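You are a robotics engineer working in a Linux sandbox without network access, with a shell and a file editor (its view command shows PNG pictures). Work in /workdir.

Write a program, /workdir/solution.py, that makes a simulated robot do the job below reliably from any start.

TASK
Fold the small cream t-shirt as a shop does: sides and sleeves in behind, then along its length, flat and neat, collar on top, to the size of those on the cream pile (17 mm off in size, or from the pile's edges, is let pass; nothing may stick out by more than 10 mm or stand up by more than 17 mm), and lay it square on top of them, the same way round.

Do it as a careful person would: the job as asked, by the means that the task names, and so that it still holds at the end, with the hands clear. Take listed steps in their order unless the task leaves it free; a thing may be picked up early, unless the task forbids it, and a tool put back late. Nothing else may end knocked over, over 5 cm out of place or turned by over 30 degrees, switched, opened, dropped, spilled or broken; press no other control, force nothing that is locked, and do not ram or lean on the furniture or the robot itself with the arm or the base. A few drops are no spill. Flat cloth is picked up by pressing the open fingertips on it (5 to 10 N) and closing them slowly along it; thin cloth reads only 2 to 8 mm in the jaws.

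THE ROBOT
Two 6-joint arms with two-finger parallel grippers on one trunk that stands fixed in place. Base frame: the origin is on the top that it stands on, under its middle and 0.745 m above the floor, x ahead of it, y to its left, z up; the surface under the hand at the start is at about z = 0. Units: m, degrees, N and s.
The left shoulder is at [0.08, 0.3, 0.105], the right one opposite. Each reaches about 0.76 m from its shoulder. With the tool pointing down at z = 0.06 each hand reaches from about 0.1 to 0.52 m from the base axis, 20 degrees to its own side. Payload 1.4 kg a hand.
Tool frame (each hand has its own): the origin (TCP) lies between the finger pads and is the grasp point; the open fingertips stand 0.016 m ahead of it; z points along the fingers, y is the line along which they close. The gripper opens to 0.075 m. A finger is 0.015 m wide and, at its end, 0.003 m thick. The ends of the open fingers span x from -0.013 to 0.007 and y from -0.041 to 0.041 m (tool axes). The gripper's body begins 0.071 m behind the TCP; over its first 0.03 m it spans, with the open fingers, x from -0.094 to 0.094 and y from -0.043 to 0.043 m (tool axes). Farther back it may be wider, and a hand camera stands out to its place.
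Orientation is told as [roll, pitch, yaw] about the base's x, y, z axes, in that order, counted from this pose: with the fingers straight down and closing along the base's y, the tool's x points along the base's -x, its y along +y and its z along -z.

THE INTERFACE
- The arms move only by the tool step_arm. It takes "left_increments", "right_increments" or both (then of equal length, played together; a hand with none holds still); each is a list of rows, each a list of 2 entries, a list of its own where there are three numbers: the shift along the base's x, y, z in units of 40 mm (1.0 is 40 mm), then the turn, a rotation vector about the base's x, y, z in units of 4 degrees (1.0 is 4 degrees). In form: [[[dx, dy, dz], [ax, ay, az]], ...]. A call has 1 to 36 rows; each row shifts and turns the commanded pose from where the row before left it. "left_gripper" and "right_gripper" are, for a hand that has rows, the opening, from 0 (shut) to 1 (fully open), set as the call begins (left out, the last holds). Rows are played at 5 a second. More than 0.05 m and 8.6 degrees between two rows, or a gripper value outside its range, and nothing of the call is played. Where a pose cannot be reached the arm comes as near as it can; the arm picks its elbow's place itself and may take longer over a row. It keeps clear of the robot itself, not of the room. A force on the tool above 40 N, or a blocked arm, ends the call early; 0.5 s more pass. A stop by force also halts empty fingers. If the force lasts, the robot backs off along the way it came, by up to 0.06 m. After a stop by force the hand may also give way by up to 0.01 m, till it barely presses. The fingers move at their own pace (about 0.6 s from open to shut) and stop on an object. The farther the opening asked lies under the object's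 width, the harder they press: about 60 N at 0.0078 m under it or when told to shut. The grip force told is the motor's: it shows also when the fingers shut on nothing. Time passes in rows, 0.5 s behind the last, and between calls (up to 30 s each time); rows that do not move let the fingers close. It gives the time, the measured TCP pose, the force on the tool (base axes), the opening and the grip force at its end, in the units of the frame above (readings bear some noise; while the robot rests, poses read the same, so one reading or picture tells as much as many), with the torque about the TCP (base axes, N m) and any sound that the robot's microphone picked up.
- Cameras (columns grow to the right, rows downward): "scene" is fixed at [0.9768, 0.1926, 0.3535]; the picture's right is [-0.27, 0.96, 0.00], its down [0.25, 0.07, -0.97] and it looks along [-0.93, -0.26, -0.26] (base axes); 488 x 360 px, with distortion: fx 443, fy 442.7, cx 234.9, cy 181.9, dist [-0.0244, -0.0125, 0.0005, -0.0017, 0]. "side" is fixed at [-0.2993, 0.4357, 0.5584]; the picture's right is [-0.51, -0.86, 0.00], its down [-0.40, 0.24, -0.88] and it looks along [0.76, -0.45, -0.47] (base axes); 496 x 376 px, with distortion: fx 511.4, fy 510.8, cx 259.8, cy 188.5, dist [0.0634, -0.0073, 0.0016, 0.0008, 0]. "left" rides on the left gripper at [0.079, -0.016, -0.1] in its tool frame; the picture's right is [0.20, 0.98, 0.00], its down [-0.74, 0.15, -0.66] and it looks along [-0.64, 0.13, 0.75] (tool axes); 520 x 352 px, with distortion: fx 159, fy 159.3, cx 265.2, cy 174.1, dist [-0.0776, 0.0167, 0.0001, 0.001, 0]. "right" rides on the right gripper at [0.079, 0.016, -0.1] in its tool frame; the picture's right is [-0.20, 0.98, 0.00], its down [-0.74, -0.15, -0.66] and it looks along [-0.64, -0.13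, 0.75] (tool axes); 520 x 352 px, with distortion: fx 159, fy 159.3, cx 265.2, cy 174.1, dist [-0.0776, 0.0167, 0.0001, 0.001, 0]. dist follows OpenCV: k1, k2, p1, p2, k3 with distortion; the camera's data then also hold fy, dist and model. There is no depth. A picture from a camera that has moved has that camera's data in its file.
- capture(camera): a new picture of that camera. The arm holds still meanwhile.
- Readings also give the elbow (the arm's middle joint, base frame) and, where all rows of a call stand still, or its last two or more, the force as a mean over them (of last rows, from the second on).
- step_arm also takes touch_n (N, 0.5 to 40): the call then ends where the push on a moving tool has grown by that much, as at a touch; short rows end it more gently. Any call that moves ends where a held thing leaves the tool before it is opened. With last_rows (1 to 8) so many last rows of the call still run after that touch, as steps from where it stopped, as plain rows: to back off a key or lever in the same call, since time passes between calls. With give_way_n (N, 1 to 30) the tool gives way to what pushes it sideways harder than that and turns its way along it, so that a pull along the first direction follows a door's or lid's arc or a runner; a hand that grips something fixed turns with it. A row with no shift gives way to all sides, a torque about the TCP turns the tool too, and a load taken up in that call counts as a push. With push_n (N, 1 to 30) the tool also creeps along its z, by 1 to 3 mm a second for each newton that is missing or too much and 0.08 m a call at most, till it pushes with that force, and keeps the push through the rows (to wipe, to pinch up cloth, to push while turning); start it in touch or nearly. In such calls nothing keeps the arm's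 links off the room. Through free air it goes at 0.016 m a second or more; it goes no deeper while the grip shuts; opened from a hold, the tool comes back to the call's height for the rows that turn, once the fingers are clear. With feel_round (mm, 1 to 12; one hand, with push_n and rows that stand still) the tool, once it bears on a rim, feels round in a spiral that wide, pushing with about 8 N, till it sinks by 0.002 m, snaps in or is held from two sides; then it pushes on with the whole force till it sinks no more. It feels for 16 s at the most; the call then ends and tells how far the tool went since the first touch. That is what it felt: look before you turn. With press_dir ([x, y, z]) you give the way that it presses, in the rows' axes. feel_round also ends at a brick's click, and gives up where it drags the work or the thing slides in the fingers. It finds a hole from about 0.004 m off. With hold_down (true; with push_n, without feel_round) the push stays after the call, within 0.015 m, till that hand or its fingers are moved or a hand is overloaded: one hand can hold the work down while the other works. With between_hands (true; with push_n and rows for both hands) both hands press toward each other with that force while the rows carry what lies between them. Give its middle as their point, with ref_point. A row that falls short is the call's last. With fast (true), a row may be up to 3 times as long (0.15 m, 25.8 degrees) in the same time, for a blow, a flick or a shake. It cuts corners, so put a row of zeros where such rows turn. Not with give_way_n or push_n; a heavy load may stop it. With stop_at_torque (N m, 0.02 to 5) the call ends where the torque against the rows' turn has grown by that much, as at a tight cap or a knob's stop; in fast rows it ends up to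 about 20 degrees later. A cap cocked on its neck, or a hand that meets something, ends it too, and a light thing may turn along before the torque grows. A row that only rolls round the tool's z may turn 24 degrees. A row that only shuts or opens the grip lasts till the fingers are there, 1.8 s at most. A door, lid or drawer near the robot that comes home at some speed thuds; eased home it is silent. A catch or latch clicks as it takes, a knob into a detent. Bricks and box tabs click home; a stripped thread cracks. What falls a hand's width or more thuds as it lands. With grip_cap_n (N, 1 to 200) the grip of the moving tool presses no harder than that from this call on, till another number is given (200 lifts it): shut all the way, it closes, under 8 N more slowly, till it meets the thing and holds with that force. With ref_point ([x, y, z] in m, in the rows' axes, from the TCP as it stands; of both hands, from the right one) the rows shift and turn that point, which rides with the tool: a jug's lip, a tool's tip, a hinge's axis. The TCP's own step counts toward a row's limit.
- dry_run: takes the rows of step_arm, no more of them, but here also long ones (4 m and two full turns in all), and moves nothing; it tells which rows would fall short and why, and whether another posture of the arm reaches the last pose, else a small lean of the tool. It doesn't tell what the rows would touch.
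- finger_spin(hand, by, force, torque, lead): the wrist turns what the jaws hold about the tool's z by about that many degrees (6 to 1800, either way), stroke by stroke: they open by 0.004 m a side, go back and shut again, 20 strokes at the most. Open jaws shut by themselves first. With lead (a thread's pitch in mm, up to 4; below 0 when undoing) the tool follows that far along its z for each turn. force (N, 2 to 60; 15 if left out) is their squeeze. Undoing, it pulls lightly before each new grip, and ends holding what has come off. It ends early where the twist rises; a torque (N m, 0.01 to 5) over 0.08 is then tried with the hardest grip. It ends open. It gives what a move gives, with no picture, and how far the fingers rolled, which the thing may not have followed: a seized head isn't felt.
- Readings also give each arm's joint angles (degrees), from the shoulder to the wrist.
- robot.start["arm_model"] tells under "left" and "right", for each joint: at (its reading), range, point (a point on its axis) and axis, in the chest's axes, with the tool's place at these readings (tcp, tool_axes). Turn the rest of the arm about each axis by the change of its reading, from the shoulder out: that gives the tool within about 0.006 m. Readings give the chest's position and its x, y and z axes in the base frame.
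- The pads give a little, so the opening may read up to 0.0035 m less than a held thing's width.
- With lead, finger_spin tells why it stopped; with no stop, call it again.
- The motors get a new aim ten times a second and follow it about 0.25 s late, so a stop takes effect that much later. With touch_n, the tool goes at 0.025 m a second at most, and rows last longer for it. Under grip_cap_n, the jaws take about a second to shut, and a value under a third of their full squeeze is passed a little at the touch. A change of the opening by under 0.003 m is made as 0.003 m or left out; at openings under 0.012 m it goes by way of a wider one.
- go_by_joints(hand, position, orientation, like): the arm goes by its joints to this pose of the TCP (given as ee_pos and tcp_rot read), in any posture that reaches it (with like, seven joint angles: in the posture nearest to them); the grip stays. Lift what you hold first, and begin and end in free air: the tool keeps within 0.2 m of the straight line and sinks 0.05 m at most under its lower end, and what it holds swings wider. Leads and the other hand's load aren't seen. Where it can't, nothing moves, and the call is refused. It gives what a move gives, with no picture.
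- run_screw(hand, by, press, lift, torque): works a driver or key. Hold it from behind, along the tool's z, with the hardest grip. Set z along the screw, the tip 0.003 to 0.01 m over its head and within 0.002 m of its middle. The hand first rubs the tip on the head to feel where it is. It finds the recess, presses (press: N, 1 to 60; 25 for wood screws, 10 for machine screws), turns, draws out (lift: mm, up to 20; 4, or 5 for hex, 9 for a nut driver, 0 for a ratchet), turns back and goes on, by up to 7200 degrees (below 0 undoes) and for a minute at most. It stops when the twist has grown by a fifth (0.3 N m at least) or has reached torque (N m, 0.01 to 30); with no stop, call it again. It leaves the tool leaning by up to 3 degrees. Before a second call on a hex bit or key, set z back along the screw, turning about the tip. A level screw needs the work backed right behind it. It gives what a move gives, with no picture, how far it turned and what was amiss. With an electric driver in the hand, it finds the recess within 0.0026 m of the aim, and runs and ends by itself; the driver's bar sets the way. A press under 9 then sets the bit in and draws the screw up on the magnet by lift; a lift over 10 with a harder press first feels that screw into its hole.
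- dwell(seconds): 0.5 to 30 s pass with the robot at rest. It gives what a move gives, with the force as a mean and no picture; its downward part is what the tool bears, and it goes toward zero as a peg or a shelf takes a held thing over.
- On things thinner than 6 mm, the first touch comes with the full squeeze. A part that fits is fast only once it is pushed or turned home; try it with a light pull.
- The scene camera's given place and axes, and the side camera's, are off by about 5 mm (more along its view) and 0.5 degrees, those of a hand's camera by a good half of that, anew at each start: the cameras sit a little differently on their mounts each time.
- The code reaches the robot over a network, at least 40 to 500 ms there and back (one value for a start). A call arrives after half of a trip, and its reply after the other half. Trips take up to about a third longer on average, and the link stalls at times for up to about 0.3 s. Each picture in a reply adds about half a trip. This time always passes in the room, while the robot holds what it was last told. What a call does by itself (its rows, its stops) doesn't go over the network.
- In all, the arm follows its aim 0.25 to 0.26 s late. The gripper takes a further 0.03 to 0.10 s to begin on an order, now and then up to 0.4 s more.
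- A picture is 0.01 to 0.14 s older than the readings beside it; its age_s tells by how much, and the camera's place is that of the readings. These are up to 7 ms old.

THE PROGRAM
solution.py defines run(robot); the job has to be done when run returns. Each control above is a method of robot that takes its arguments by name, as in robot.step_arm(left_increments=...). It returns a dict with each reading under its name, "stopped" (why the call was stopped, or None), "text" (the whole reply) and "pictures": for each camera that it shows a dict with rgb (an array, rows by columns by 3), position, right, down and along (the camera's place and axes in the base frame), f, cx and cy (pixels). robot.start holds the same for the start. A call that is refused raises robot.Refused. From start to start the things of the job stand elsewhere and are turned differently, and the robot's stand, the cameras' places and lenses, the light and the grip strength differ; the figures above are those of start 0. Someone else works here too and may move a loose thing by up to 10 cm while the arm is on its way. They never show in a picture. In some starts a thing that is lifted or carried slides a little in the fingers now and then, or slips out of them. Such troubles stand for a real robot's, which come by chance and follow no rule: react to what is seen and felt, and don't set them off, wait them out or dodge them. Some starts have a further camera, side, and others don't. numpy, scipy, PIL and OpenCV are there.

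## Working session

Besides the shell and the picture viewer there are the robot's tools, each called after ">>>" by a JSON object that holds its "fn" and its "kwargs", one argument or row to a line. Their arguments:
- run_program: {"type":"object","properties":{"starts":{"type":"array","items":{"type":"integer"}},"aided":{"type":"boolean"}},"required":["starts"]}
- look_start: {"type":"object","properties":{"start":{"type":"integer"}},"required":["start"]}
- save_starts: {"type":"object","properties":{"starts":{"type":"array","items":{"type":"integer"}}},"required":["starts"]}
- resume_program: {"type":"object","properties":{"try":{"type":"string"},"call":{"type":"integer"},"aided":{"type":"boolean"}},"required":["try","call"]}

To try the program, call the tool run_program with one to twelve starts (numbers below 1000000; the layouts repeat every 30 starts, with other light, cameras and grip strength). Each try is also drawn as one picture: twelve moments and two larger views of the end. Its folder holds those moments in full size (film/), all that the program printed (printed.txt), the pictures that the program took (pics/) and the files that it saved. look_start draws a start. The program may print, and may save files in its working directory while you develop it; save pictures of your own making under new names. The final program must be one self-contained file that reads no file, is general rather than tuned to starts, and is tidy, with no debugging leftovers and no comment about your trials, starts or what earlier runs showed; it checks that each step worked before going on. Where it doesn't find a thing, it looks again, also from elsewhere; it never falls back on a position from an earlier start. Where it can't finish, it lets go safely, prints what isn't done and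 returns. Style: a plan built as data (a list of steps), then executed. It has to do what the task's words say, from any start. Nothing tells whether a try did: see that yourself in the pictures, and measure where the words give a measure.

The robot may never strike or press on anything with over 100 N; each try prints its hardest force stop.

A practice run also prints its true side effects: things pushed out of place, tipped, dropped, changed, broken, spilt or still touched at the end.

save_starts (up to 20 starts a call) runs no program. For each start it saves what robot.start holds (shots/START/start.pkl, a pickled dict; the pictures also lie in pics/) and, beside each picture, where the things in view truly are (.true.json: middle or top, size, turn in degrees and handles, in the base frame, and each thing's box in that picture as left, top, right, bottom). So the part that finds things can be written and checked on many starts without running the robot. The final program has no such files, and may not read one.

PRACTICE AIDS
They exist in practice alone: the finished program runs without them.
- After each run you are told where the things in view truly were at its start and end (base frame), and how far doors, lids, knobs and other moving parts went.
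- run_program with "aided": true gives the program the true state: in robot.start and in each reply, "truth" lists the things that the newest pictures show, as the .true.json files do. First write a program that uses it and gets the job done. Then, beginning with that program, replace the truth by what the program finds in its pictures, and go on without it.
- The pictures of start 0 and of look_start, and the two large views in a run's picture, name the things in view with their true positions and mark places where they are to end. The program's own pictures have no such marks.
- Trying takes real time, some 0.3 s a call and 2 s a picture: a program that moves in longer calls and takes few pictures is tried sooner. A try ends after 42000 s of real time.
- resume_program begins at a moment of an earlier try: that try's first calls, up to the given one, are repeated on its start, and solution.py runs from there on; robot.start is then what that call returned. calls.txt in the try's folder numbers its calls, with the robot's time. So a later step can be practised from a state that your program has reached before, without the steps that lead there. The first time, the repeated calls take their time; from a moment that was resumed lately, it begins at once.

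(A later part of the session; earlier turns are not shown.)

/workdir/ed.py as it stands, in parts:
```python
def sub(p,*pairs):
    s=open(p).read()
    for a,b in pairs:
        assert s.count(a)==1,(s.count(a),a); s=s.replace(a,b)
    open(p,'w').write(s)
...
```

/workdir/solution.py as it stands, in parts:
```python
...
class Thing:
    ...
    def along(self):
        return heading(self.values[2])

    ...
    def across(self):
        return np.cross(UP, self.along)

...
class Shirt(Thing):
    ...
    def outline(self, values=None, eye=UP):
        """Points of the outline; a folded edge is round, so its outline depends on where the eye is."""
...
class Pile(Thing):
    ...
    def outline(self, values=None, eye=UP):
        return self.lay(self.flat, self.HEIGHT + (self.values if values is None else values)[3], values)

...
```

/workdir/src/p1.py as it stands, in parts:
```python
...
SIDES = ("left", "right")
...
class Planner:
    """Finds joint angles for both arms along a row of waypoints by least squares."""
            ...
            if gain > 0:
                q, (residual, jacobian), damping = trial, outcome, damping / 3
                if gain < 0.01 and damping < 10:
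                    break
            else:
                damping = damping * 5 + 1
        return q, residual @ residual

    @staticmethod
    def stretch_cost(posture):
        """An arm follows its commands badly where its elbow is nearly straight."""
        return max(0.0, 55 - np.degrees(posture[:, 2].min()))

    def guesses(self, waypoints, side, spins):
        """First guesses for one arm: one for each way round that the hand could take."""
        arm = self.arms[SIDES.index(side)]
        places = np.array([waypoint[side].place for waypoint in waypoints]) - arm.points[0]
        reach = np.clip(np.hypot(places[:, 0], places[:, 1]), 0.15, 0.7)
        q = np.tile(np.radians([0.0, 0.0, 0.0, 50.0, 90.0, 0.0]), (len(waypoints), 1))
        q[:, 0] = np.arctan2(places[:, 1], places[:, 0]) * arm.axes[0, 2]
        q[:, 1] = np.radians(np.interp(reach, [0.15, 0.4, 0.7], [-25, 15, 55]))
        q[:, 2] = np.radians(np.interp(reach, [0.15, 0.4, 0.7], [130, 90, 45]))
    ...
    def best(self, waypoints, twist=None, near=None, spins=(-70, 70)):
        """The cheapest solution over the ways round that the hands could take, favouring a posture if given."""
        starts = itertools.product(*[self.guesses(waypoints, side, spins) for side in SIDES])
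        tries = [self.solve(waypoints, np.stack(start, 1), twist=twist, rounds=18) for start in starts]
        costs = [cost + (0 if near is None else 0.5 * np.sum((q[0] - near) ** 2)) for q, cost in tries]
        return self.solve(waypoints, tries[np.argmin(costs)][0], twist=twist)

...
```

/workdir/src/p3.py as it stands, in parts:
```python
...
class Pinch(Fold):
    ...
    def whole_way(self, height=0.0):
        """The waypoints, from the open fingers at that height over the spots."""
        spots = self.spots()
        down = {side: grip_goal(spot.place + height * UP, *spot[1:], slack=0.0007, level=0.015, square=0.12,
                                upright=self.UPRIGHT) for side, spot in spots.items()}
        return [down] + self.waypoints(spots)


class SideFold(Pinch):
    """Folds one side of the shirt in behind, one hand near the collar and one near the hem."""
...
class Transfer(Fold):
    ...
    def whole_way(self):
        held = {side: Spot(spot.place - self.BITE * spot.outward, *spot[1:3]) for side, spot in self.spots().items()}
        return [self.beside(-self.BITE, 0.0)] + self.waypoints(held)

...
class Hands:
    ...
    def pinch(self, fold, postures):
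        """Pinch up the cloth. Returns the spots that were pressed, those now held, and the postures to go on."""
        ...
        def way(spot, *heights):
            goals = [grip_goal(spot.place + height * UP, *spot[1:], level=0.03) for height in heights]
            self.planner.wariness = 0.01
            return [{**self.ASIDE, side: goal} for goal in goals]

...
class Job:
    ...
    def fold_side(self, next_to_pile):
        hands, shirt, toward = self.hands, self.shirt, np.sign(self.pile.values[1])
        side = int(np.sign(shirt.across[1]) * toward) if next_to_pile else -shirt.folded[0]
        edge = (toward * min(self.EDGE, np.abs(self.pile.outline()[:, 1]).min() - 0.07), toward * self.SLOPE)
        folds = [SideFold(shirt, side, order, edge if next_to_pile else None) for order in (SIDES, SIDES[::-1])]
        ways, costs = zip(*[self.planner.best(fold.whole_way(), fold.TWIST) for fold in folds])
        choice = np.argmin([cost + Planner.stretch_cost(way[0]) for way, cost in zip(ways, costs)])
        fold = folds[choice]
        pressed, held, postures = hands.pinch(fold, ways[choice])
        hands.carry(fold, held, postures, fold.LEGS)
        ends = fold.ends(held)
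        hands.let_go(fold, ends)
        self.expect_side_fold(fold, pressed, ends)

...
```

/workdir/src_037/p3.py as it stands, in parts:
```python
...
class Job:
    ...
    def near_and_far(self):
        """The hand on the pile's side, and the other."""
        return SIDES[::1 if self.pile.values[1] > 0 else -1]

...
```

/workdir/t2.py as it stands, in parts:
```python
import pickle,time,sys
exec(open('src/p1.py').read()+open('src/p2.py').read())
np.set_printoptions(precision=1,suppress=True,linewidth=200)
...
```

```bash
cd /workdir && export PYTHONPATH=/workdir && python - <<'E'
from ed import *
sub('src/p1.py',('''    @staticmethod
    def stretch_cost(posture):
        """An arm follows its commands badly where its elbow is nearly straight."""
        return max(0.0, 55 - np.degrees(posture[:, 2].min()))

''',''))
sub('src/p3.py',('''        hands, shirt, toward = self.hands, self.shirt, np.sign(self.pile.values[1])
        side = int(np.sign(shirt.across[1]) * toward) if next_to_pile else -shirt.folded[0]
        edge = (toward * min(self.EDGE, np.abs(self.pile.outline()[:, 1]).min() - 0.07), toward * self.SLOPE)
        folds = [SideFold(shirt, side, order, edge if next_to_pile else None) for order in (SIDES, SIDES[::-1])]
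        ways, costs = zip(*[self.planner.best(fold.whole_way(), fold.TWIST) for fold in folds])
        choice = np.argmin([cost + Planner.stretch_cost(way[0]) for way, cost in zip(ways, costs)])
        fold = folds[choice]
        pressed, held, postures = hands.pinch(fold, ways[choice])
''','''        """Next to the pile the far hand takes the farther end; on the other side, whichever has the easier way."""
        hands, shirt, toward = self.hands, self.shirt, np.sign(self.pile.values[1])
        if next_to_pile:
            edge = (toward * min(self.EDGE, np.abs(self.pile.outline()[:, 1]).min() - 0.07), toward * self.SLOPE)
            order = self.pile.near_and_far[::1 if shirt.along[0] > 0 else -1]
            folds = [SideFold(shirt, int(np.sign(shirt.across[1]) * toward), order, edge)]
        else:
            folds = [SideFold(shirt, -shirt.folded[0], order) for order in (SIDES, SIDES[::-1])]
        ways, costs = zip(*[self.planner.best(fold.whole_way(), fold.TWIST) for fold in folds])
        fold = folds[np.argmin(costs)]
        pressed, held, postures = hands.pinch(fold, ways[np.argmin(costs)])
'''))
E
./build.sh final && awk 'length>120' solution.py | wc -l && python -m pyflakes solution.py 2>&1 | head; wc -l solution.py; cat src/dev.py | head -100; ls -d tries/* runs/* 2>/dev/null | tail -5
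```

```text
0
python3.13: No module named pyflakes
1720 solution.py


# ================= development only
import os, pickle, time, traceback
np.set_printoptions(precision=1, suppress=True, linewidth=220)
START = int(os.getcwd().split('start')[-1].split('_')[0]) if 'start' in os.getcwd() else -1
_f = open('log.txt', 'w'); _t0 = time.time(); _J = []; _n = [0]; _views = []; _calls = []; _truth = []
SNAP_STEPS = (10,)
def log(*a): print(*a, file=_f, flush=True)
def _wrap(cls, name, before=None, after=None):
    orig = getattr(cls, name)
    def f(self, *a, **k):
        if before: before(self, *a, **k)
        r = orig(self, *a, **k)
        if after: after(self, r, *a, **k)
        return r
    setattr(cls, name, f); return f
def _snap(tag, cams=('scene', 'side')):
    rig = _J[0].hands.rig
    for c in cams:
        try: r = rig.robot.capture(camera=c)
        except Exception: continue
        _n[0] += 1; cv2.imwrite('s%03d_%s_%s.jpg' % (_n[0], tag, c), r['pictures'][c]['rgb'][:, :, ::-1], [1, 93])
        if 'truth' in r: _truth.append((_n[0], tag, r['truth']))
def _before(rig, rows, **k): _calls.append(dict(q0=rig.q.copy(), pose0=list(rig.poses), trail=rig.trailing.copy(), rows=rows, k=k))
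def _play(rig, ok, rows, **k):
    r = rig.reply; j = _J[0].hands; _calls[-1].update(q1=rig.q.copy(), pose1=list(rig.poses), ok=ok, text=r['text'])
    why = '' if ok else 'CUT %s ' % r['stopped'] + ' / '.join(l for l in r['text'].split('\n') if 'reach' in l or 'stop' in l or 'sound' in l)
    log('t%.0f w%.0f n%d' % (r['t'], time.time() - _t0, len(next(iter(rows.values())))), *('%s=%s' % (a[:4], b) for a, b in k.items() if a != 'press_dir'), 'tips', *(j.tips() * 1e3), 'gap', rig.gaps * 1e3, 'Fz', *[r[s + '_contact_force'][2] for s in SIDES], why)
_wrap(Rig, 'play', before=_before, after=_play)
def _follow(rig, ok, path, **k):
    j = _J[0].hands; want = np.array([(lambda c: c[0] + c[1] @ FINGERTIP)(a.chain(q)) for a, q in zip(j.planner.true_arms, path[-1])])
    log('      miss', *((j.tips() - want) * 1e3), 'dq', np.degrees(np.abs(rig.q - path[-1]).max(1)))
    _calls[-1]['path'] = np.array(path)
    if rig.gaps.max() < 0.015 and _step_now[0] in SNAP_STEPS and len(path) + _step_now[0] > 8: _snap('held')
_wrap(Rig, 'follow', after=_follow)
_wrap(Hands, 'let_go', after=lambda j, r, fold, spots: len(spots) == 1 and _snap('gone'))
def _overlay(W, v, things, z=2):
    im = v.lens['rgb']; im = np.clip(im * (235 / np.percentile(im, 97)), 0, 255).astype(np.uint8)[:, :, ::-1]; im = cv2.resize(im, None, fx=z, fy=z, interpolation=cv2.INTER_CUBIC)
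    for t in things:
        seen = W.edges(v, t, np.arange(-2, 2.1))[3]
        for p, s in zip(v.project(t.outline(None, v.place)), seen): cv2.circle(im, tuple(np.round((p + .5) * z - .5).astype(int).tolist()), 2, (0, 200, 0) if s else (0, 0, 255), -1)
        for p in t.marks(v)[1]: cv2.circle(im, tuple(np.round((p + .5) * z - .5).astype(int).tolist()), 3, (255, 255, 0), 1)
    return im
def _obs(W, shares, v, things, **k):
    _n[0] += 1; cv2.imwrite('s%03d_fit_%s.jpg' % (_n[0], v.side), _overlay(W, v, things), [1, 85])
    rot, sh = W.correction(v.side, v.q); tip = rot @ (v.tcp + v.tool @ FINGERTIP) + sh; s = W.shirt.values
    log('   fit%d' % _n[0], v.side[0], np.array(shares) * 100, 'tip own', _J[0].work.own(tip) * 1e3, 'z%.1f' % (tip[2] * 1e3), 'marks', len(_J[0].work.marks(v)[0]), 'shirt', _J[0].work.values[:3] * [1e3, 1e3, 57.3], _J[0].work.values[3:] * 1e3 if W.shirt.folded else '', 'pile', W.pile.values * [1e3, 1e3, 57.3, 1e3])
    _views.append(dict(n=_n[0], pic=v.lens, side=v.side, q=v.q, tcp=v.tcp, tool=v.tool, gap=v.gap, place=v.place, axes=v.axes, read_place=v.read_place, obstacles=v.obstacles, shirt=s.copy(), folded=list(W.shirt.folded), pile=W.pile.values.copy(), packet=W.packet.values.copy(), at=_step_now[0], shares=shares))
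_wrap(World, 'observe', after=_obs)
_wrap(Job, '__init__', after=lambda j, r, robot: _J.append(j))
def _top(j, r, goals):
    for v in r:
        j.world.settle(v); _views.append(dict(n=-_n[0], step=_step_now[0], pic=v.lens, side=v.side, q=v.q, tcp=v.tcp, tool=v.tool, gap=v.gap, place=v.place, axes=v.axes, read_place=v.read_place, obstacles=v.obstacles, shirt=j.world.shirt.values.copy(), folded=list(j.world.shirt.folded), pile=j.world.pile.values.copy()))
_wrap(Hands, 'look_from', after=_top); _step_now = [0]; _count = [0]
class _Robot:
    def __init__(s, robot, start): s.robot, s.start, s.Refused = robot, start, robot.Refused
    def __getattr__(s, name):
        def f(**k): _count[0] += 1; return getattr(s.robot, name)(**k)
        return f
def _save(j, i):
    W, g = j.world, j.hands.rig
    pickle.dump(dict(start=dict(g.robot.start), mean=W.mean, cov=W.cov, last_q=W.last_q, folded=j.shirt.folded, extent=j.shirt.extent, apart=j.planner.apart, print_image=j.shirt.print_image, trailing=g.trailing, lens=g.lens_shifts, reply={k: v for k, v in g.reply.items() if k != 'pictures'}, room=j.room, count=_count[0], packed=j.work is j.packet), open('job%d.pkl' % i, 'wb'))
def _load(j, S):
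    W, g = j.world, j.hands.rig
    W.adopt(S['mean']); W.cov, W.last_q, j.shirt.folded, j.shirt.print_image, g.trailing, g.lens_shifts = (S[k] for k in ('cov', 'last_q', 'folded', 'print_image', 'trailing', 'lens'))
    j.planner.apart = S.get('apart', 0); j.room = S.get('room', .475 if abs(j.pile.values[1]) < .32 else .515); j.shirt.retrace(S['extent']); g.read(S['reply']); j.planner.true_arms = [W.true_arm(s) for s in SIDES]; j.keep_clear_of_pile(); j.work = j.packet if S['packed'] else j.shirt; j.work.found = j.pile.found = True; _count[0] = S['count']
def _step(i, name, fn):
    def f(job, **k):
        if i < _first[0]: return
        if i in (3, 5, 7, 9, 10, 11) and not os.path.exists('job%d.pkl' % i): _save(job, i)
        _step_now[0] = i; log('==', i, name, 'call', _count[0])
        try: return fn(job, **k)
        except Failed as e: log('TROUBLE', repr(e)); print('trouble', i, e); raise
        finally:
            if i == 12: _snap('end')
            elif i in (2, 4, 6, 8, 9): _snap('fold')
    return f
PLAN[:] = [Step(n, _step(i, n, f), a) for i, (n, f, a) in zip([*range(10), 9, 10, 11, 11, 12], PLAN)]
_wrap(Hands, 'scoop', after=lambda h, r, *a: _snap('grip', ('left', 'right')))
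_wrap(Rig, 'follow', after=lambda g, ok, path, **k: _step_now[0] == 11 and len(path) == 1 and _snap('pat', ('scene',)))
_run = run; _first = [0]; RESUME = None
def run(robot):
    global START
    start = robot.start
    if RESUME:
        S = pickle.load(open('/workdir/runs/%s/job%d.pkl' % RESUME[:2], 'rb')); start = S['start']; _first[0] = RESUME[-1]; START = 'R'
        _wrap(Job, '__init__', after=lambda j, r, robot: _load(j, S))
    for k, v in VARY.get(START, {}).items(): setattr(globals()[k.split('.')[0]], k.split('.')[1], v)
    log('start', START, RESUME, VARY.get(START))
    for t in start.get('truth', []):
        if 'shirt' in t['name']: log('   truth', {k: v for k, v in t.items() if k in ('centre', 'yaw', 'neck', 'own_corners')})
    try: _run(_Robot(robot, start))
    except Exception: log(traceback.format_exc()); print(traceback.format_exc()[-400:])
    pickle.dump(dict(cams={c: {k: np.array(v) for k, v in p.items() if k != 'rgb'} for c, p in start['pictures'].items()}, views=_views, calls=_calls, truth=_truth, start={k: v for k, v in start.items() if k != 'pictures'}), open('views.pkl', 'wb'))
runs/067_start274
runs/067_start282
runs/067_start285
runs/067_start290
runs/067_start299
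```

>>> {"fn": "run_program", "kwargs": {
  "starts": [300,305,308,309]
}}

```text
start 300: the program ran to its end; ended at 375 s after 215 calls; force stops 0; side effects: none; picture: runs/068_start300/film.png
truly, at the start (base frame, m): small cream t-shirt middle [0.342, 0.164, 0.002], its own corners (two of the hem, then the upper outer ends) [[0.579, 0.005, 0.002], [0.567, 0.338, 0.002], [0.22, 0.412, 0.003], [0.236, -0.092, 0.003]], the middle of its top edge [0.139, 0.157, 0.002], 100% lying open; folded cream t-shirt middle [0.495, -0.275, 0.031], turned 85.0 degrees; folded cream t-shirt middle [0.497, -0.262, 0.01], turned 82.0 degrees; paper offcut middle [0.42, 0.58, 0.015], its own corners [[0.477, 0.545, 0.015], [0.482, 0.605, 0.015], [0.363, 0.615, 0.015], [0.358, 0.555, 0.015]], 100% lying open; blank watercolour sheet middle [0.405, 0.73, 0.015], its own corners [[0.495, 0.675, 0.015], [0.489, 0.794, 0.015], [0.315, 0.785, 0.015], [0.321, 0.666, 0.015]], 100% lying open
truly, at the end (base frame, m): small cream t-shirt middle [0.501, -0.279, 0.055], its own corners (two of the hem, then the upper outer ends) [[0.451, -0.287, 0.053], [0.432, -0.25, 0.046], [0.441, -0.332, 0.061], [0.431, -0.216, 0.047]], the middle of its top edge [0.385, -0.253, 0.043], 27% lying open; folded cream t-shirt middle [0.495, -0.274, 0.031], turned 85.0 degrees; folded cream t-shirt middle [0.497, -0.261, 0.01], turned 82.0 degrees
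The shirt lies folded on the pile: it is 3 mm off in size, 8 mm off the pile's edges, 11 mm thicker than the others.

start 305: the program ran to its end; ended at 382 s after 219 calls; force stops 0; side effects: none; picture: runs/068_start305/film.png
truly, at the start (base frame, m): small cream t-shirt middle [0.428, -0.133, 0.002], its own corners (two of the hem, then the upper outer ends) [[0.209, 0.049, 0.002], [0.186, -0.283, 0.002], [0.525, -0.393, 0.003], [0.56, 0.11, 0.003]], the middle of its top edge [0.63, -0.148, 0.002], 100% lying open; folded cream t-shirt middle [0.275, 0.284, 0.031], turned -112.0 degrees; folded cream t-shirt middle [0.269, 0.281, 0.01], turned -114.0 degrees; paper offcut middle [0.28, -0.58, 0.015], its own corners [[0.223, -0.545, 0.015], [0.218, -0.605, 0.015], [0.337, -0.615, 0.015], [0.342, -0.555, 0.015]], 100% lying open; desk fan middle [0.702, -0.595, 0.215], turned -20.0 degrees
truly, at the end (base frame, m): small cream t-shirt middle [0.263, 0.287, 0.055], its own corners (two of the hem, then the upper outer ends) [[0.328, 0.291, 0.047], [0.298, 0.255, 0.053], [0.341, 0.332, 0.055], [0.313, 0.233, 0.043]], the middle of its top edge [0.376, 0.247, 0.043], 26% lying open; folded cream t-shirt middle [0.275, 0.284, 0.031], turned -112.0 degrees; folded cream t-shirt middle [0.269, 0.281, 0.01], turned -114.0 degrees; paper offcut middle [0.28, -0.58, 0.015], its own corners [[0.223, -0.545, 0.015], [0.218, -0.605, 0.015], [0.337, -0.615, 0.015], [0.342, -0.555, 0.015]], 100% lying open
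The shirt lies folded on the pile: it is 11 mm off in size, 12 mm off the pile's edges, 10 mm thicker than the others.

start 308: the program ran to its end; ended at 328 s after 202 calls; force stops 0; side effects: none; picture: runs/068_start308/film.png
truly, at the start (base frame, m): small cream t-shirt middle [0.354, -0.103, 0.002], its own corners (two of the hem, then the upper outer ends) [[0.117, 0.056, 0.002], [0.129, -0.277, 0.002], [0.478, -0.351, 0.003], [0.46, 0.153, 0.003]], the middle of its top edge [0.557, -0.096, 0.002], 100% lying open; folded cream t-shirt middle [0.303, 0.349, 0.031], turned -94.0 degrees; folded cream t-shirt middle [0.302, 0.337, 0.01], turned -96.0 degrees; paper offcut middle [0.23, -0.53, 0.015], its own corners [[0.173, -0.495, 0.015], [0.168, -0.555, 0.015], [0.287, -0.565, 0.015], [0.292, -0.505, 0.015]], 100% lying open; desk fan middle [0.652, -0.545, 0.215], turned -20.0 degrees; desk fan speed dial middle [0.628, -0.611, 0.062], turned to 0.0 degrees (shut 0.0, open 120.0); desk fan vanes middle [0.637, -0.585, 0.28], turned to 0.0 degrees (shut 0.0, open 180.0); blank watercolour sheet middle [0.245, -0.68, 0.015], its own corners [[0.155, -0.625, 0.015], [0.161, -0.744, 0.015], [0.335, -0.735, 0.015], [0.329, -0.616, 0.015]], 100% lying open
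truly, at the end (base frame, m): small cream t-shirt middle [0.272, 0.351, 0.054], its own corners (two of the hem, then the upper outer ends) [[0.313, 0.375, 0.052], [0.306, 0.321, 0.054], [0.332, 0.374, 0.053], [0.331, 0.293, 0.046]], the middle of its top edge [0.394, 0.345, 0.043], 26% lying open; folded cream t-shirt middle [0.303, 0.349, 0.031], turned -94.0 degrees; folded cream t-shirt middle [0.301, 0.337, 0.01], turned -96.0 degrees; paper offcut middle [0.23, -0.53, 0.015], its own corners [[0.173, -0.495, 0.015], [0.168, -0.555, 0.015], [0.287, -0.565, 0.015], [0.292, -0.505, 0.015]], 100% lying open; desk fan middle [0.652, -0.545, 0.215], turned -20.0 degrees; desk fan vanes middle [0.637, -0.585, 0.28], turned to 0.0 degrees (shut 0.0, open 180.0)
truly, parts that move: desk fan speed dial turns from 0 (shut) to 120 (open) degrees: 0 at the start, 0 to 0 on the way, 0 at the end; desk fan vanes turns from 0 (shut) to 180 (open) degrees: 0 at the start, 0 to 0 on the way, 0 at the end
The shirt lies folded on the pile: it is 8 mm off in size, 16 mm off the pile's edges, 13 mm thicker than the others.

start 309: the program ran to its end; ended at 365 s after 213 calls; force stops 0; side effects: none; picture: runs/068_start309/film.png
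truly, at the start (base frame, m): small cream t-shirt middle [0.396, -0.146, 0.002], its own corners (two of the hem, then the upper outer ends) [[0.183, 0.044, 0.002], [0.148, -0.287, 0.002], [0.483, -0.408, 0.003], [0.537, 0.093, 0.003]], the middle of its top edge [0.598, -0.167, 0.002], 100% lying open; folded cream t-shirt middle [0.305, 0.273, 0.031], turned -83.0 degrees; folded cream t-shirt middle [0.307, 0.269, 0.01], turned -85.0 degrees; paper offcut middle [0.28, -0.58, 0.015], its own corners [[0.223, -0.545, 0.015], [0.218, -0.605, 0.015], [0.337, -0.615, 0.015], [0.342, -0.555, 0.015]], 100% lying open; desk fan middle [0.702, -0.595, 0.215], turned -20.0 degrees
truly, at the end (base frame, m): small cream t-shirt middle [0.286, 0.263, 0.053], its own corners (two of the hem, then the upper outer ends) [[0.337, 0.312, 0.049], [0.312, 0.259, 0.056], [0.334, 0.325, 0.056], [0.362, 0.222, 0.044]], the middle of its top edge [0.403, 0.296, 0.043], 29% lying open; folded cream t-shirt middle [0.304, 0.272, 0.031], turned -83.0 degrees; folded cream t-shirt middle [0.307, 0.269, 0.01], turned -85.0 degrees; paper offcut middle [0.28, -0.58, 0.015], its own corners [[0.223, -0.545, 0.015], [0.218, -0.605, 0.015], [0.337, -0.615, 0.015], [0.342, -0.555, 0.015]], 100% lying open
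truly, parts that move: desk fan vanes turns from 0 (shut) to 180 (open) degrees: 0 at the start, 0 to 0 on the way, 0 at the end
The shirt lies folded on the pile: it is 4 mm off in size, 8 mm off the pile's edges, 16 mm thicker than the others.
```

View /workdir/runs/068_start308/film.png

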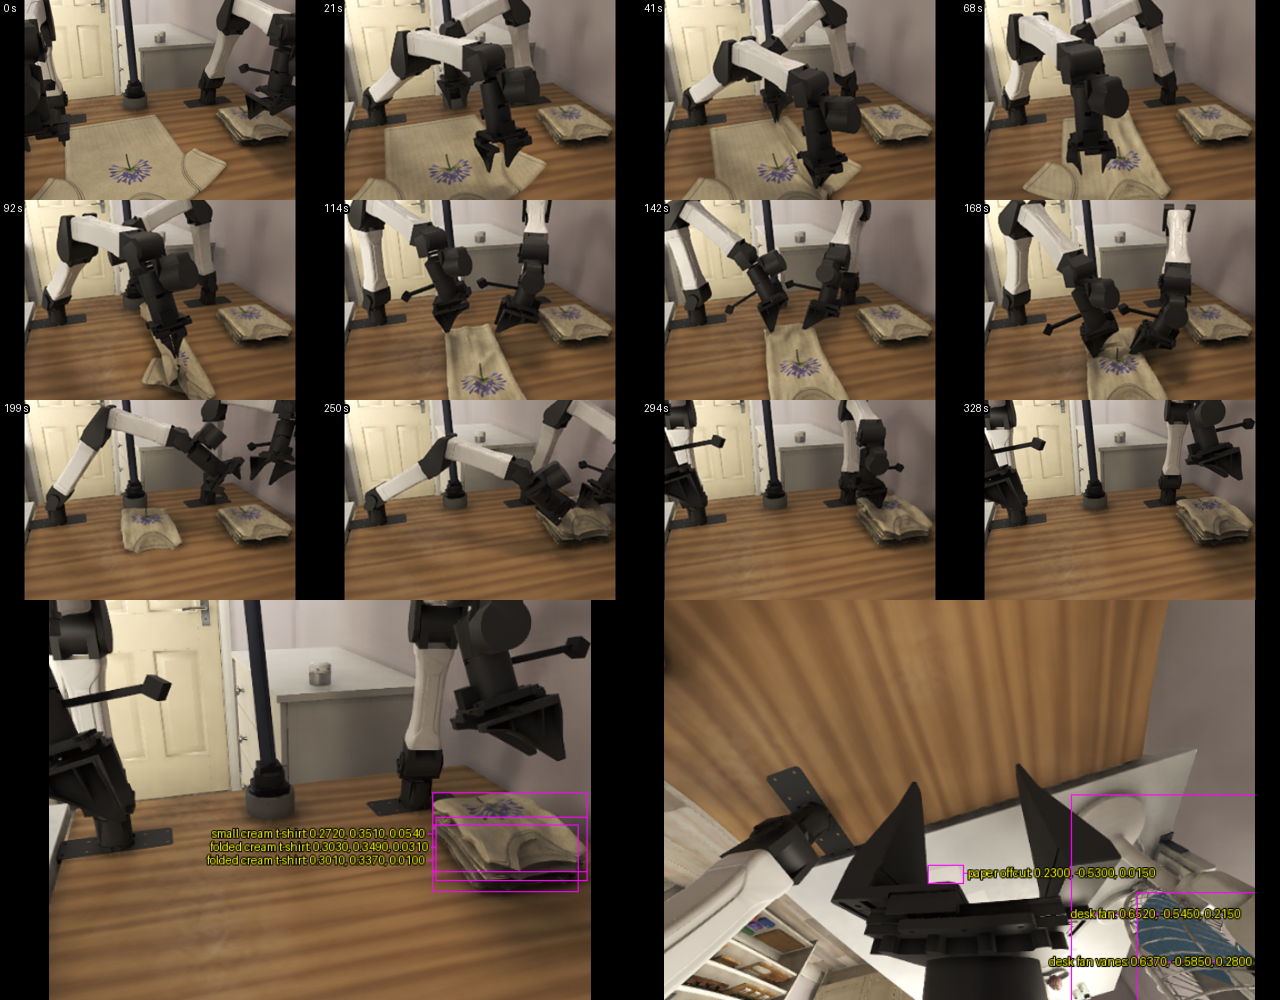

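```bash
cd /workdir; ls runs/068_start308 runs/068_start308/film; ls runs/068_start308/pics | tail -8; cat fin.py; cat top.py; cat crop.py
```

```text
runs/068_start308:
calls.txt
film
film.png
pics
printed.txt
solution.py

runs/068_start308/film:
00_0s.png
01_21s.png
02_41s.png
03_68s.png
04_92s.png
05_114s.png
06_142s.png
07_168s.png
08_199s.png
09_250s.png
10_294s.png
11_328s.png
154_right.json
154_right.png
170_left.json
170_left.png
233_left.json
233_left.png
236_left.json
236_left.png
# fin.py runs -> truth at the end in the pile's frame
import pickle,sys,numpy as np
for d in sys.argv[1:]:
    D=pickle.load(open(d+'/views.pkl','rb')); out=d[5:].replace('_start','s'); P=None
    for n,tag,t in D['truth']:
        p=[x for x in t if x['name'].startswith('folded') and x['centre'][2]>.02]
        if p: P=p[0]
    if P is None: continue
    a=np.radians(P['yaw']+270); al=np.array([np.cos(a),np.sin(a),0]); M=np.array([np.cross([0,0,1],al),al,[0,0,1]]); g=lambda p:np.round((np.array(p)-np.array(P['centre'])*[1,1,0])@M.T*1e3).astype(int); s=lambda P:' '.join(','.join(map(str,p)) for p in P)
    for want in ('gone','end'):
        X=[x for n,tag,t in D['truth'] if tag==want for x in t if 'neck' in x]
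        if not X: continue
        x=X[-1]; c=g(x['corners'])[:,:2]; c=c[np.lexsort((c[:,0]>0,c[:,1]>0))]
        out+=' | N%s top%.0f'%(s([g(x['neck'])[:2]]),x['top_z']*1e3)
        if want=='end': out+=' mid %s corn %s'%(s([g(x['centre'])[:2]]),s(c))
    V=[v for v in D['views'] if v.get('at')==12]
    if V: v=V[-1]['packet']; out+=' fit w%.0f/%.0f l%.0f'%(182+2e3*v[5],172+2e3*v[6],226+1e3*v[7])
    print(out)
# top.py out cols size run ... -> the end, seen from above by the near hand, in the estimated pile frame; also the strip before the last fold with run:strip
import sys,pickle,glob,cv2,numpy as np
exec(''.join(open('/workdir/src/%s.py'%n).read() for n in ('p1','p2')),globals())
def load(run): return pickle.load(open(glob.glob('/workdir/runs/'+run.replace('s','_start')+'')[0]+'/views.pkl','rb'))
def mk(d):
    v=View(d['pic'],d['side'],d['q'],d['tcp'],d['tool'],d['gap']); v.place,v.axes,v.obstacles=d['place'],d['axes'],d['obstacles']; return v
if __name__=='__main__':
  out,cols,size=sys.argv[1],int(sys.argv[2]),int(sys.argv[3]); ims=[]
  for run in sys.argv[4:]:
    D=load(run.split(':')[0]); V=[d for d in D['views'] if 'step' in d]; V=V[-2:]; P=Pile(); P.values=V[-1]['pile']
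    d=min(V,key=lambda d:np.linalg.norm(d['place'][:2]-P.values[:2])); v=mk(d); h=.16
    g=np.stack(np.meshgrid(np.linspace(h,-h,size),np.linspace(-h,h,size)),-1)*[-1,1]; px=v.project(P.lay(g*[-1,1],.052)).astype(np.float32)
    im=cv2.remap(d['pic']['rgb'][:,:,::-1].copy(),px[...,0],px[...,1],cv2.INTER_CUBIC); im=np.clip(im*(240/np.percentile(im,98)),0,255).astype(np.uint8)
    f=lambda p:tuple(np.round((np.array(p)*[-1,1]+h)/(2*h)*size).astype(int).tolist())
    cv2.rectangle(im,f((-.0945,-.1145)),f((.0945,.1145)),(0,200,0),1); cv2.rectangle(im,f((-.1115,-.1315)),f((.1115,.1315)),(0,0,255),1); cv2.putText(im,run,(4,16),0,.5,(255,255,0),1); ims.append(im)
  while len(ims)%cols: ims.append(0*ims[0])
  cv2.imwrite(out,np.vstack([np.hstack(ims[i:i+cols]) for i in range(0,len(ims),cols)]),[1,88])
# crop.py out cols size run:tag:index ...  -> crops around the shirt (truth centre) from the fixed cameras
import sys,glob,pickle,json,cv2,numpy as np
out,cols,size=sys.argv[1],int(sys.argv[2]),int(sys.argv[3]); ims=[]
for spec in sys.argv[4:]:
    run,tag,idx=spec.split(':')[:3]; d='runs/'+run.replace('s','_start'); D=pickle.load(open(d+'/views.pkl','rb'))
    for cam in (spec.split(':')[3:] or ('scene','side')):
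        fs=sorted(glob.glob(f'{d}/s*_{tag}_{cam}.jpg'))
        if not fs: continue
        f=fs[int(idx)]; n=int(f.split('/')[-1][1:4]); im=cv2.imread(f)
        T=[x for m,_,t in D['truth'] if abs(m-n)<=1 for x in t if 'neck' in x]; c=np.array(T[0]['centre']); p=D['cams'][cam]
        l=(c-p['position'])@np.array([p['right'],p['down'],p['along']]).T; u=l[:2]/l[2]*p['f']+[p['cx'],p['cy']]; h=(float(__import__('os').environ.get('H',.17)) if tag in('held','end','gone') else .26)*p['f']/l[2]
        s=size/(2*h); im=cv2.warpAffine(im,np.array([[s,0,size/2-s*u[0]],[0,s,size/2-s*u[1]]]),(size,size),flags=cv2.INTER_CUBIC)
        im=np.clip((im/np.percentile(im,99))**.85*250,0,255).astype(np.uint8); cv2.putText(im,f'{run} {n} {tag}',(4,16),0,.5,(0,255,255),1); ims.append(im)
while len(ims)%cols: ims.append(0*ims[0])
cv2.imwrite(out,np.vstack([np.hstack(ims[i:i+cols]) for i in range(0,len(ims),cols)]),[1,88])
```

```bash
cd /workdir && export OMP_NUM_THREADS=1 OPENBLAS_NUM_THREADS=1 && python fin.py runs/067_start* runs/065_start* | cut -c1-200; cat > endv.py <<'E'
# endv.py out runs... -> the two last hand views and the last scene moment, cropped round the pile
import sys,glob,cv2,numpy as np
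rows=[]
for run in sys.argv[2:]:
    d='runs/'+run.replace('s','_start'); fs=sorted(glob.glob(d+'/pics/*.png'))[-2:]; ims=[]
    for f in fs:
        im=cv2.imread(f)[20:250,150:380]; im=cv2.resize(im,(440,440),interpolation=cv2.INTER_CUBIC); im=np.clip(im*(240/np.percentile(im,98)),0,255).astype(np.uint8); cv2.putText(im,run,(4,16),0,.5,(255,255,0),1); ims.append(im)
    rows.append(np.hstack(ims))
while len(rows)%2: rows.append(0*rows[0])
cv2.imwrite(sys.argv[1],np.vstack([np.hstack(rows[i:i+2]) for i in range(0,len(rows),2)]),[1,88])
E
python endv.py v/e.jpg 068s300 068s305 068s308 068s309
```

```text
067s270 | N0,-111 top99 | N3,-108 top101 mid 12,25 corn -102,-80 60,-90 -54,111 104,99 fit w193/179 l246
067s272 | N-1,-103 top99 | N-7,-105 top80 mid 0,6 corn -88,-79 82,-108 -79,111 88,95 fit w192/167 l227
067s273 | N11,-94 top97 | N6,-104 top77 mid 2,9 corn -93,-93 88,-100 -70,117 89,95 fit w189/160 l230
067s274 | N17,-102 top102 | N8,-105 top77 mid 3,16 corn -91,-85 98,-99 -78,109 85,122 fit w197/171 l231
067s282 | N3,-105 top100 | N-2,-107 top74 mid 2,7 corn -103,-70 88,-107 -70,116 93,99 fit w204/163 l227
067s285 | N7,-103 top97 | N10,-108 top77 mid 0,7 corn -89,-98 102,-90 -89,100 72,112 fit w193/160 l229
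067s290 | N1,-97 top95 | N-7,-105 top80 mid -1,7 corn -79,-101 78,-103 -84,96 73,101 fit w188/163 l227
067s299 | N8,-101 top92 | N2,-95 top76 mid 2,26 corn -106,-70 91,-93 -74,128 87,106 fit w196/166 l229
065s180 | N-18,-92 top105 | N-19,-86 top84 mid -20,15 corn -115,-72 69,-78 -105,93 76,71 fit w199/189 l209
065s181 | N16,-109 top98 | N13,-111 top73 mid 4,14 corn -86,-97 87,-105 -84,108 76,117 fit w192/167 l239
065s182 | N-5,-91 top104 | N-13,-88 top83 mid -3,28 corn -94,-79 91,-75 -84,99 77,97 fit w195/174 l211
065s190 | N14,-100 top95 | N11,-112 top73 mid 4,7 corn -88,-102 100,-103 -77,107 80,112 fit w191/164 l230
065s191 | N10,-95 top92 | N9,-106 top72 mid 2,17 corn -81,-96 98,-99 -87,111 60,126 fit w193/160 l238
065s192 | N-3,-88 top107 | N-9,-94 top77 mid -7,18 corn -100,-78 83,-92 -87,115 82,108 fit w188/175 l217
065s195 | N0,-95 top112 | N-6,-97 top82 mid -6,22 corn -87,-92 81,-90 -86,112 70,99 fit w191/166 l216
065s197 | N3,-101 top97 | N4,-105 top75 mid 5,22 corn -83,-93 98,-92 -76,120 84,122 fit w191/166 l241
065s199 | N13,-99 top101 | N9,-98 top78 mid -1,17 corn -108,-78 97,-87 -81,107 83,107 fit w198/165 l219
065s200 | N10,-96 top106 | N3,-92 top83 mid 0,20 corn -96,-77 99,-79 -80,98 85,86 fit w200/173 l203
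065s208 | N18,-91 top104 | N17,-96 top73 mid 0,24 corn -93,-87 108,-80 -86,115 76,132 fit w198/166 l231
065s209 | N7,-95 top103 | N-3,-93 top80 mid -7,25 corn -102,-74 86,-87 -76,118 78,100 fit w207/168 l220
```

View /workdir/v/e.jpg

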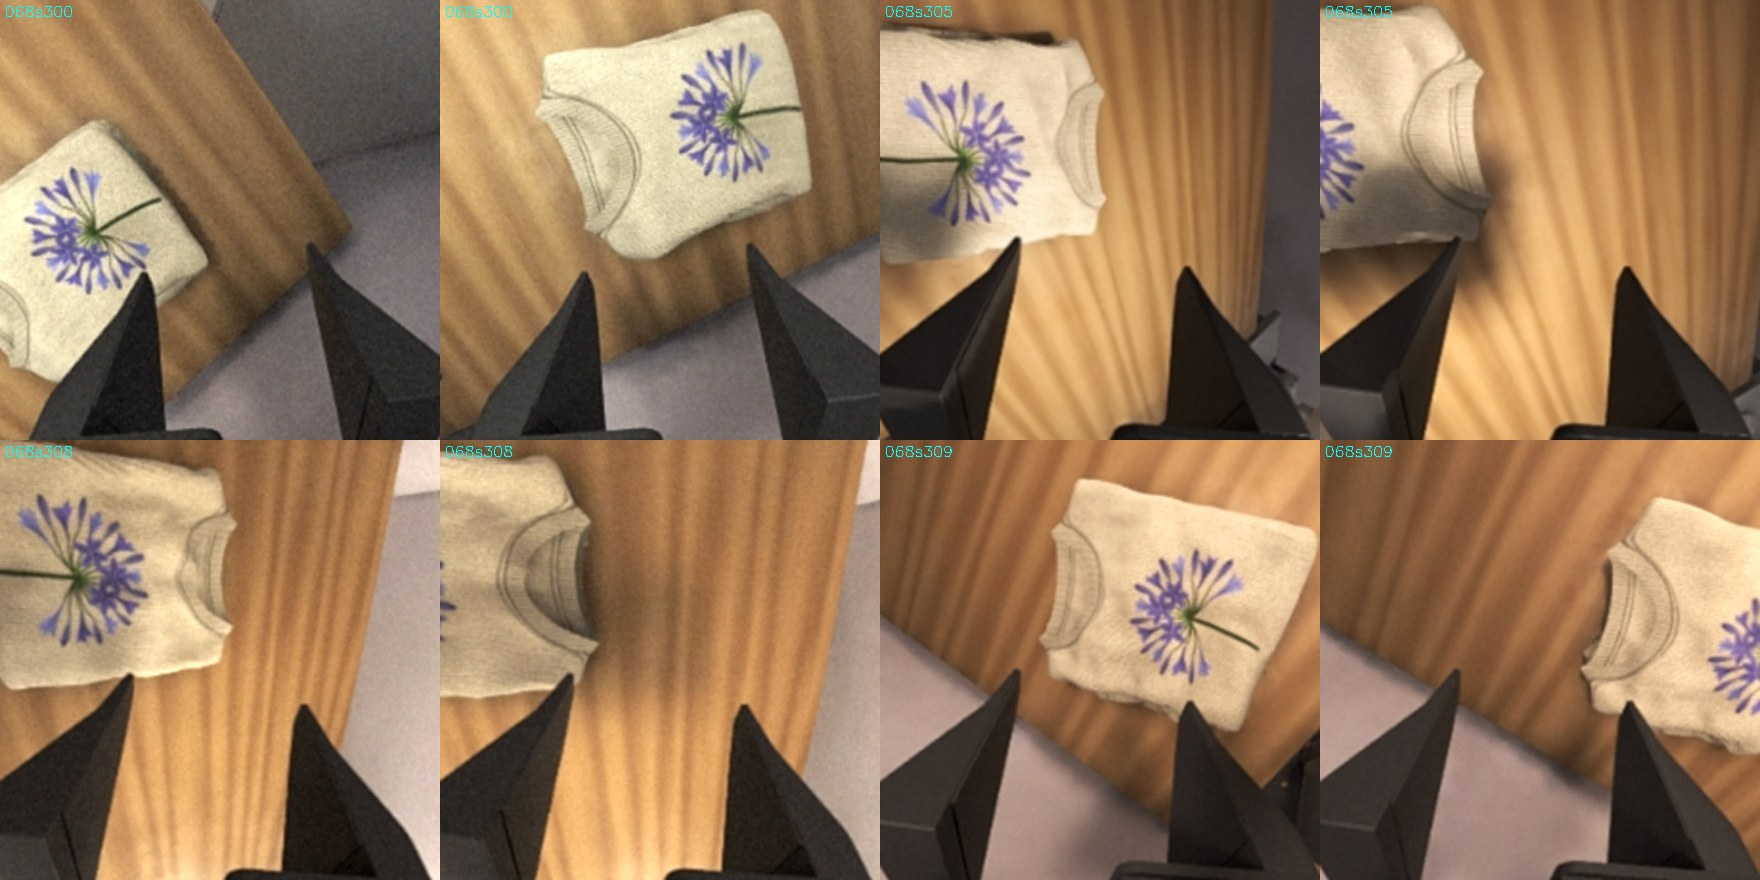

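>>> {"fn": "run_program", "kwargs": {
  "starts": [313,316,318,321,323,302]
}}

```text
start 313: the program ran to its end; ended at 314 s after 205 calls; force stops 0; side effects: none; picture: runs/069_start313/film.png
truly, at the start (base frame, m): small cream t-shirt middle [0.401, -0.145, 0.002], its own corners (two of the hem, then the upper outer ends) [[0.152, -0.007, 0.002], [0.191, -0.338, 0.002], [0.544, -0.382, 0.003], [0.485, 0.119, 0.003]], the middle of its top edge [0.603, -0.122, 0.002], 100% lying open; folded cream t-shirt middle [0.277, 0.301, 0.031], turned -87.0 degrees; folded cream t-shirt middle [0.278, 0.294, 0.01], turned -90.0 degrees; paper offcut middle [0.28, -0.58, 0.015], its own corners [[0.223, -0.545, 0.015], [0.218, -0.605, 0.015], [0.337, -0.615, 0.015], [0.342, -0.555, 0.015]], 100% lying open; desk fan middle [0.702, -0.595, 0.215], turned -20.0 degrees
truly, at the end (base frame, m): small cream t-shirt middle [0.27, 0.294, 0.054], its own corners (two of the hem, then the upper outer ends) [[0.34, 0.322, 0.046], [0.334, 0.272, 0.049], [0.318, 0.346, 0.055], [0.347, 0.262, 0.052]], the middle of its top edge [0.386, 0.306, 0.043], 28% lying open; folded cream t-shirt middle [0.277, 0.302, 0.031], turned -87.0 degrees; folded cream t-shirt middle [0.278, 0.294, 0.01], turned -90.0 degrees; paper offcut middle [0.28, -0.58, 0.015], its own corners [[0.223, -0.545, 0.015], [0.218, -0.605, 0.015], [0.337, -0.615, 0.015], [0.342, -0.555, 0.015]], 100% lying open
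The shirt lies folded on the pile: it is 4 mm off in size, 9 mm off the pile's edges, 9 mm thicker than the others.

start 316: the program ran to its end; ended at 323 s after 202 calls; force stops 1, the hardest at 40 N; side effects: none; picture: runs/069_start316/film.png
truly, at the start (base frame, m): small cream t-shirt middle [0.427, -0.122, 0.002], its own corners (two of the hem, then the upper outer ends) [[0.19, 0.037, 0.002], [0.202, -0.296, 0.002], [0.551, -0.37, 0.003], [0.533, 0.134, 0.003]], the middle of its top edge [0.63, -0.115, 0.002], 100% lying open; folded cream t-shirt middle [0.279, 0.221, 0.031], turned -94.0 degrees; folded cream t-shirt middle [0.277, 0.209, 0.01], turned -97.0 degrees; paper offcut middle [0.28, -0.58, 0.015], its own corners [[0.223, -0.545, 0.015], [0.218, -0.605, 0.015], [0.337, -0.615, 0.015], [0.342, -0.555, 0.015]], 100% lying open; desk fan middle [0.702, -0.595, 0.215], turned -20.0 degrees
truly, at the end (base frame, m): small cream t-shirt middle [0.264, 0.22, 0.055], its own corners (two of the hem, then the upper outer ends) [[0.327, 0.242, 0.048], [0.295, 0.189, 0.05], [0.321, 0.263, 0.055], [0.327, 0.186, 0.043]], the middle of its top edge [0.385, 0.22, 0.043], 27% lying open; folded cream t-shirt middle [0.279, 0.221, 0.031], turned -94.0 degrees; folded cream t-shirt middle [0.277, 0.209, 0.01], turned -97.0 degrees; paper offcut middle [0.28, -0.58, 0.015], its own corners [[0.223, -0.545, 0.015], [0.218, -0.605, 0.015], [0.337, -0.615, 0.015], [0.342, -0.555, 0.015]], 100% lying open
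The shirt lies folded on the pile: it is 6 mm off in size, 10 mm off the pile's edges, 14 mm thicker than the others.

start 318: the program ran to its end; ended at 338 s after 200 calls; force stops 0; side effects: none; picture: runs/069_start318/film.png
truly, at the start (base frame, m): small cream t-shirt middle [0.374, -0.066, 0.002], its own corners (two of the hem, then the upper outer ends) [[0.127, 0.075, 0.002], [0.161, -0.256, 0.002], [0.514, -0.306, 0.003], [0.462, 0.196, 0.003]], the middle of its top edge [0.576, -0.046, 0.002], 100% lying open; folded cream t-shirt middle [0.275, 0.348, 0.031], turned -90.0 degrees; folded cream t-shirt middle [0.274, 0.339, 0.01], turned -92.0 degrees; paper offcut middle [0.23, -0.53, 0.015], its own corners [[0.173, -0.495, 0.015], [0.168, -0.555, 0.015], [0.287, -0.565, 0.015], [0.292, -0.505, 0.015]], 100% lying open; desk fan middle [0.652, -0.545, 0.215], turned -20.0 degrees; desk fan speed dial middle [0.628, -0.611, 0.062], turned to 0.0 degrees (shut 0.0, open 120.0); desk fan vanes middle [0.637, -0.585, 0.28], turned to 0.0 degrees (shut 0.0, open 180.0); blank watercolour sheet middle [0.245, -0.68, 0.015], its own corners [[0.155, -0.625, 0.015], [0.161, -0.744, 0.015], [0.335, -0.735, 0.015], [0.329, -0.616, 0.015]], 100% lying open
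truly, at the end (base frame, m): small cream t-shirt middle [0.256, 0.352, 0.053], its own corners (two of the hem, then the upper outer ends) [[0.308, 0.367, 0.05], [0.333, 0.328, 0.051], [0.313, 0.405, 0.061], [0.32, 0.299, 0.052]], the middle of its top edge [0.371, 0.352, 0.043], 27% lying open; folded cream t-shirt middle [0.275, 0.349, 0.031], turned -90.0 degrees; folded cream t-shirt middle [0.274, 0.339, 0.01], turned -92.0 degrees; paper offcut middle [0.23, -0.53, 0.015], its own corners [[0.173, -0.495, 0.015], [0.168, -0.555, 0.015], [0.287, -0.565, 0.015], [0.292, -0.505, 0.015]], 100% lying open; desk fan middle [0.652, -0.545, 0.215], turned -20.0 degrees; desk fan vanes middle [0.637, -0.585, 0.28], turned to 0.0 degrees (shut 0.0, open 180.0)
truly, parts that move: desk fan speed dial turns from 0 (shut) to 120 (open) degrees: 0 at the start, 0 to 0 on the way, 0 at the end; desk fan vanes turns from 0 (shut) to 180 (open) degrees: 0 at the start, 0 to 0 on the way, 0 at the end
The shirt lies folded on the pile: it is 5 mm off in size, 12 mm off the pile's edges, 7 mm thicker than the others.

start 321: the program ran to its end; ended at 331 s after 192 calls; force stops 0; side effects: none; picture: runs/069_start321/film.png
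truly, at the start (base frame, m): small cream t-shirt middle [0.387, -0.09, 0.002], its own corners (two of the hem, then the upper outer ends) [[0.136, 0.044, 0.002], [0.18, -0.286, 0.002], [0.534, -0.325, 0.003], [0.467, 0.175, 0.003]], the middle of its top edge [0.588, -0.063, 0.002], 100% lying open; folded cream t-shirt middle [0.279, 0.316, 0.031], turned -76.0 degrees; folded cream t-shirt middle [0.281, 0.314, 0.01], turned -79.0 degrees; paper offcut middle [0.23, -0.53, 0.015], its own corners [[0.173, -0.495, 0.015], [0.168, -0.555, 0.015], [0.287, -0.565, 0.015], [0.292, -0.505, 0.015]], 100% lying open; desk fan middle [0.652, -0.545, 0.215], turned -20.0 degrees; desk fan vanes middle [0.637, -0.585, 0.28], turned to 0.0 degrees (shut 0.0, open 180.0); blank watercolour sheet middle [0.245, -0.68, 0.015], its own corners [[0.155, -0.625, 0.015], [0.161, -0.744, 0.015], [0.335, -0.735, 0.015], [0.329, -0.616, 0.015]], 100% lying open
truly, at the end (base frame, m): small cream t-shirt middle [0.267, 0.307, 0.055], its own corners (two of the hem, then the upper outer ends) [[0.299, 0.32, 0.059], [0.33, 0.288, 0.045], [0.317, 0.359, 0.062], [0.334, 0.291, 0.044]], the middle of its top edge [0.38, 0.333, 0.043], 27% lying open; folded cream t-shirt middle [0.279, 0.316, 0.031], turned -76.0 degrees; folded cream t-shirt middle [0.281, 0.314, 0.01], turned -79.0 degrees; paper offcut middle [0.23, -0.53, 0.015], its own corners [[0.173, -0.495, 0.015], [0.168, -0.555, 0.015], [0.287, -0.565, 0.015], [0.292, -0.505, 0.015]], 100% lying open; desk fan middle [0.652, -0.545, 0.215], turned -20.0 degrees; desk fan vanes middle [0.637, -0.585, 0.28], turned to 0.0 degrees (shut 0.0, open 180.0)
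truly, parts that move: desk fan vanes turns from 0 (shut) to 180 (open) degrees: 0 at the start, 0 to 0 on the way, 0 at the end; desk fan speed dial turns from 0 (shut) to 120 (open) degrees: 0 at the start, 0 to 0 on the way, 0 at the end
The shirt lies folded on the pile: it is 3 mm off in size, 6 mm off the pile's edges, 15 mm thicker than the others.

start 323: the program ran to its end; ended at 322 s after 194 calls; force stops 0; side effects: none; picture: runs/069_start323/film.png
truly, at the start (base frame, m): small cream t-shirt middle [0.391, -0.118, 0.002], its own corners (two of the hem, then the upper outer ends) [[0.18, 0.074, 0.002], [0.142, -0.256, 0.002], [0.476, -0.382, 0.003], [0.534, 0.12, 0.003]], the middle of its top edge [0.593, -0.141, 0.002], 100% lying open; folded cream t-shirt middle [0.27, 0.332, 0.031], turned -82.0 degrees; folded cream t-shirt middle [0.272, 0.329, 0.01], turned -84.0 degrees; paper offcut middle [0.28, -0.58, 0.015], its own corners [[0.223, -0.545, 0.015], [0.218, -0.605, 0.015], [0.337, -0.615, 0.015], [0.342, -0.555, 0.015]], 100% lying open; desk fan middle [0.702, -0.595, 0.215], turned -20.0 degrees
truly, at the end (base frame, m): small cream t-shirt middle [0.254, 0.336, 0.054], its own corners (two of the hem, then the upper outer ends) [[0.284, 0.356, 0.053], [0.317, 0.334, 0.05], [0.311, 0.398, 0.053], [0.336, 0.308, 0.043]], the middle of its top edge [0.373, 0.354, 0.043], 28% lying open; folded cream t-shirt middle [0.27, 0.332, 0.031], turned -82.0 degrees; folded cream t-shirt middle [0.272, 0.329, 0.01], turned -84.0 degrees; paper offcut middle [0.28, -0.58, 0.015], its own corners [[0.223, -0.545, 0.015], [0.218, -0.605, 0.015], [0.337, -0.615, 0.015], [0.342, -0.555, 0.015]], 100% lying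 open
The shirt lies folded on the pile: it is 9 mm off in size, 16 mm off the pile's edges, 10 mm thicker than the others.

start 302: the program ran to its end; ended at 321 s after 199 calls; force stops 0; side effects: none; picture: runs/069_start302/film.png
truly, at the start (base frame, m): small cream t-shirt middle [0.301, 0.078, 0.002], its own corners (two of the hem, then the upper outer ends) [[0.54, -0.078, 0.002], [0.524, 0.255, 0.002], [0.174, 0.324, 0.003], [0.198, -0.18, 0.003]], the middle of its top edge [0.098, 0.068, 0.002], 100% lying open; folded cream t-shirt middle [0.336, -0.307, 0.031], turned 69.0 degrees; folded cream t-shirt middle [0.342, -0.303, 0.01], turned 67.0 degrees; paper offcut middle [0.37, 0.53, 0.015], its own corners [[0.427, 0.495, 0.015], [0.432, 0.555, 0.015], [0.313, 0.565, 0.015], [0.308, 0.505, 0.015]], 100% lying open; blank watercolour sheet middle [0.355, 0.68, 0.015], its own corners [[0.445, 0.625, 0.015], [0.439, 0.744, 0.015], [0.265, 0.735, 0.015], [0.271, 0.616, 0.015]], 100% lying open
truly, at the end (base frame, m): small cream t-shirt middle [0.343, -0.309, 0.055], its own corners (two of the hem, then the upper outer ends) [[0.299, -0.29, 0.055], [0.332, -0.272, 0.057], [0.265, -0.339, 0.061], [0.306, -0.233, 0.054]], the middle of its top edge [0.241, -0.265, 0.043], 26% lying open; folded cream t-shirt middle [0.336, -0.308, 0.031], turned 69.0 degrees; folded cream t-shirt middle [0.342, -0.303, 0.01], turned 67.0 degrees
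Not done as asked: it is 3 mm off in size, 8 mm off the pile's edges, 18 mm thicker than the others.
```

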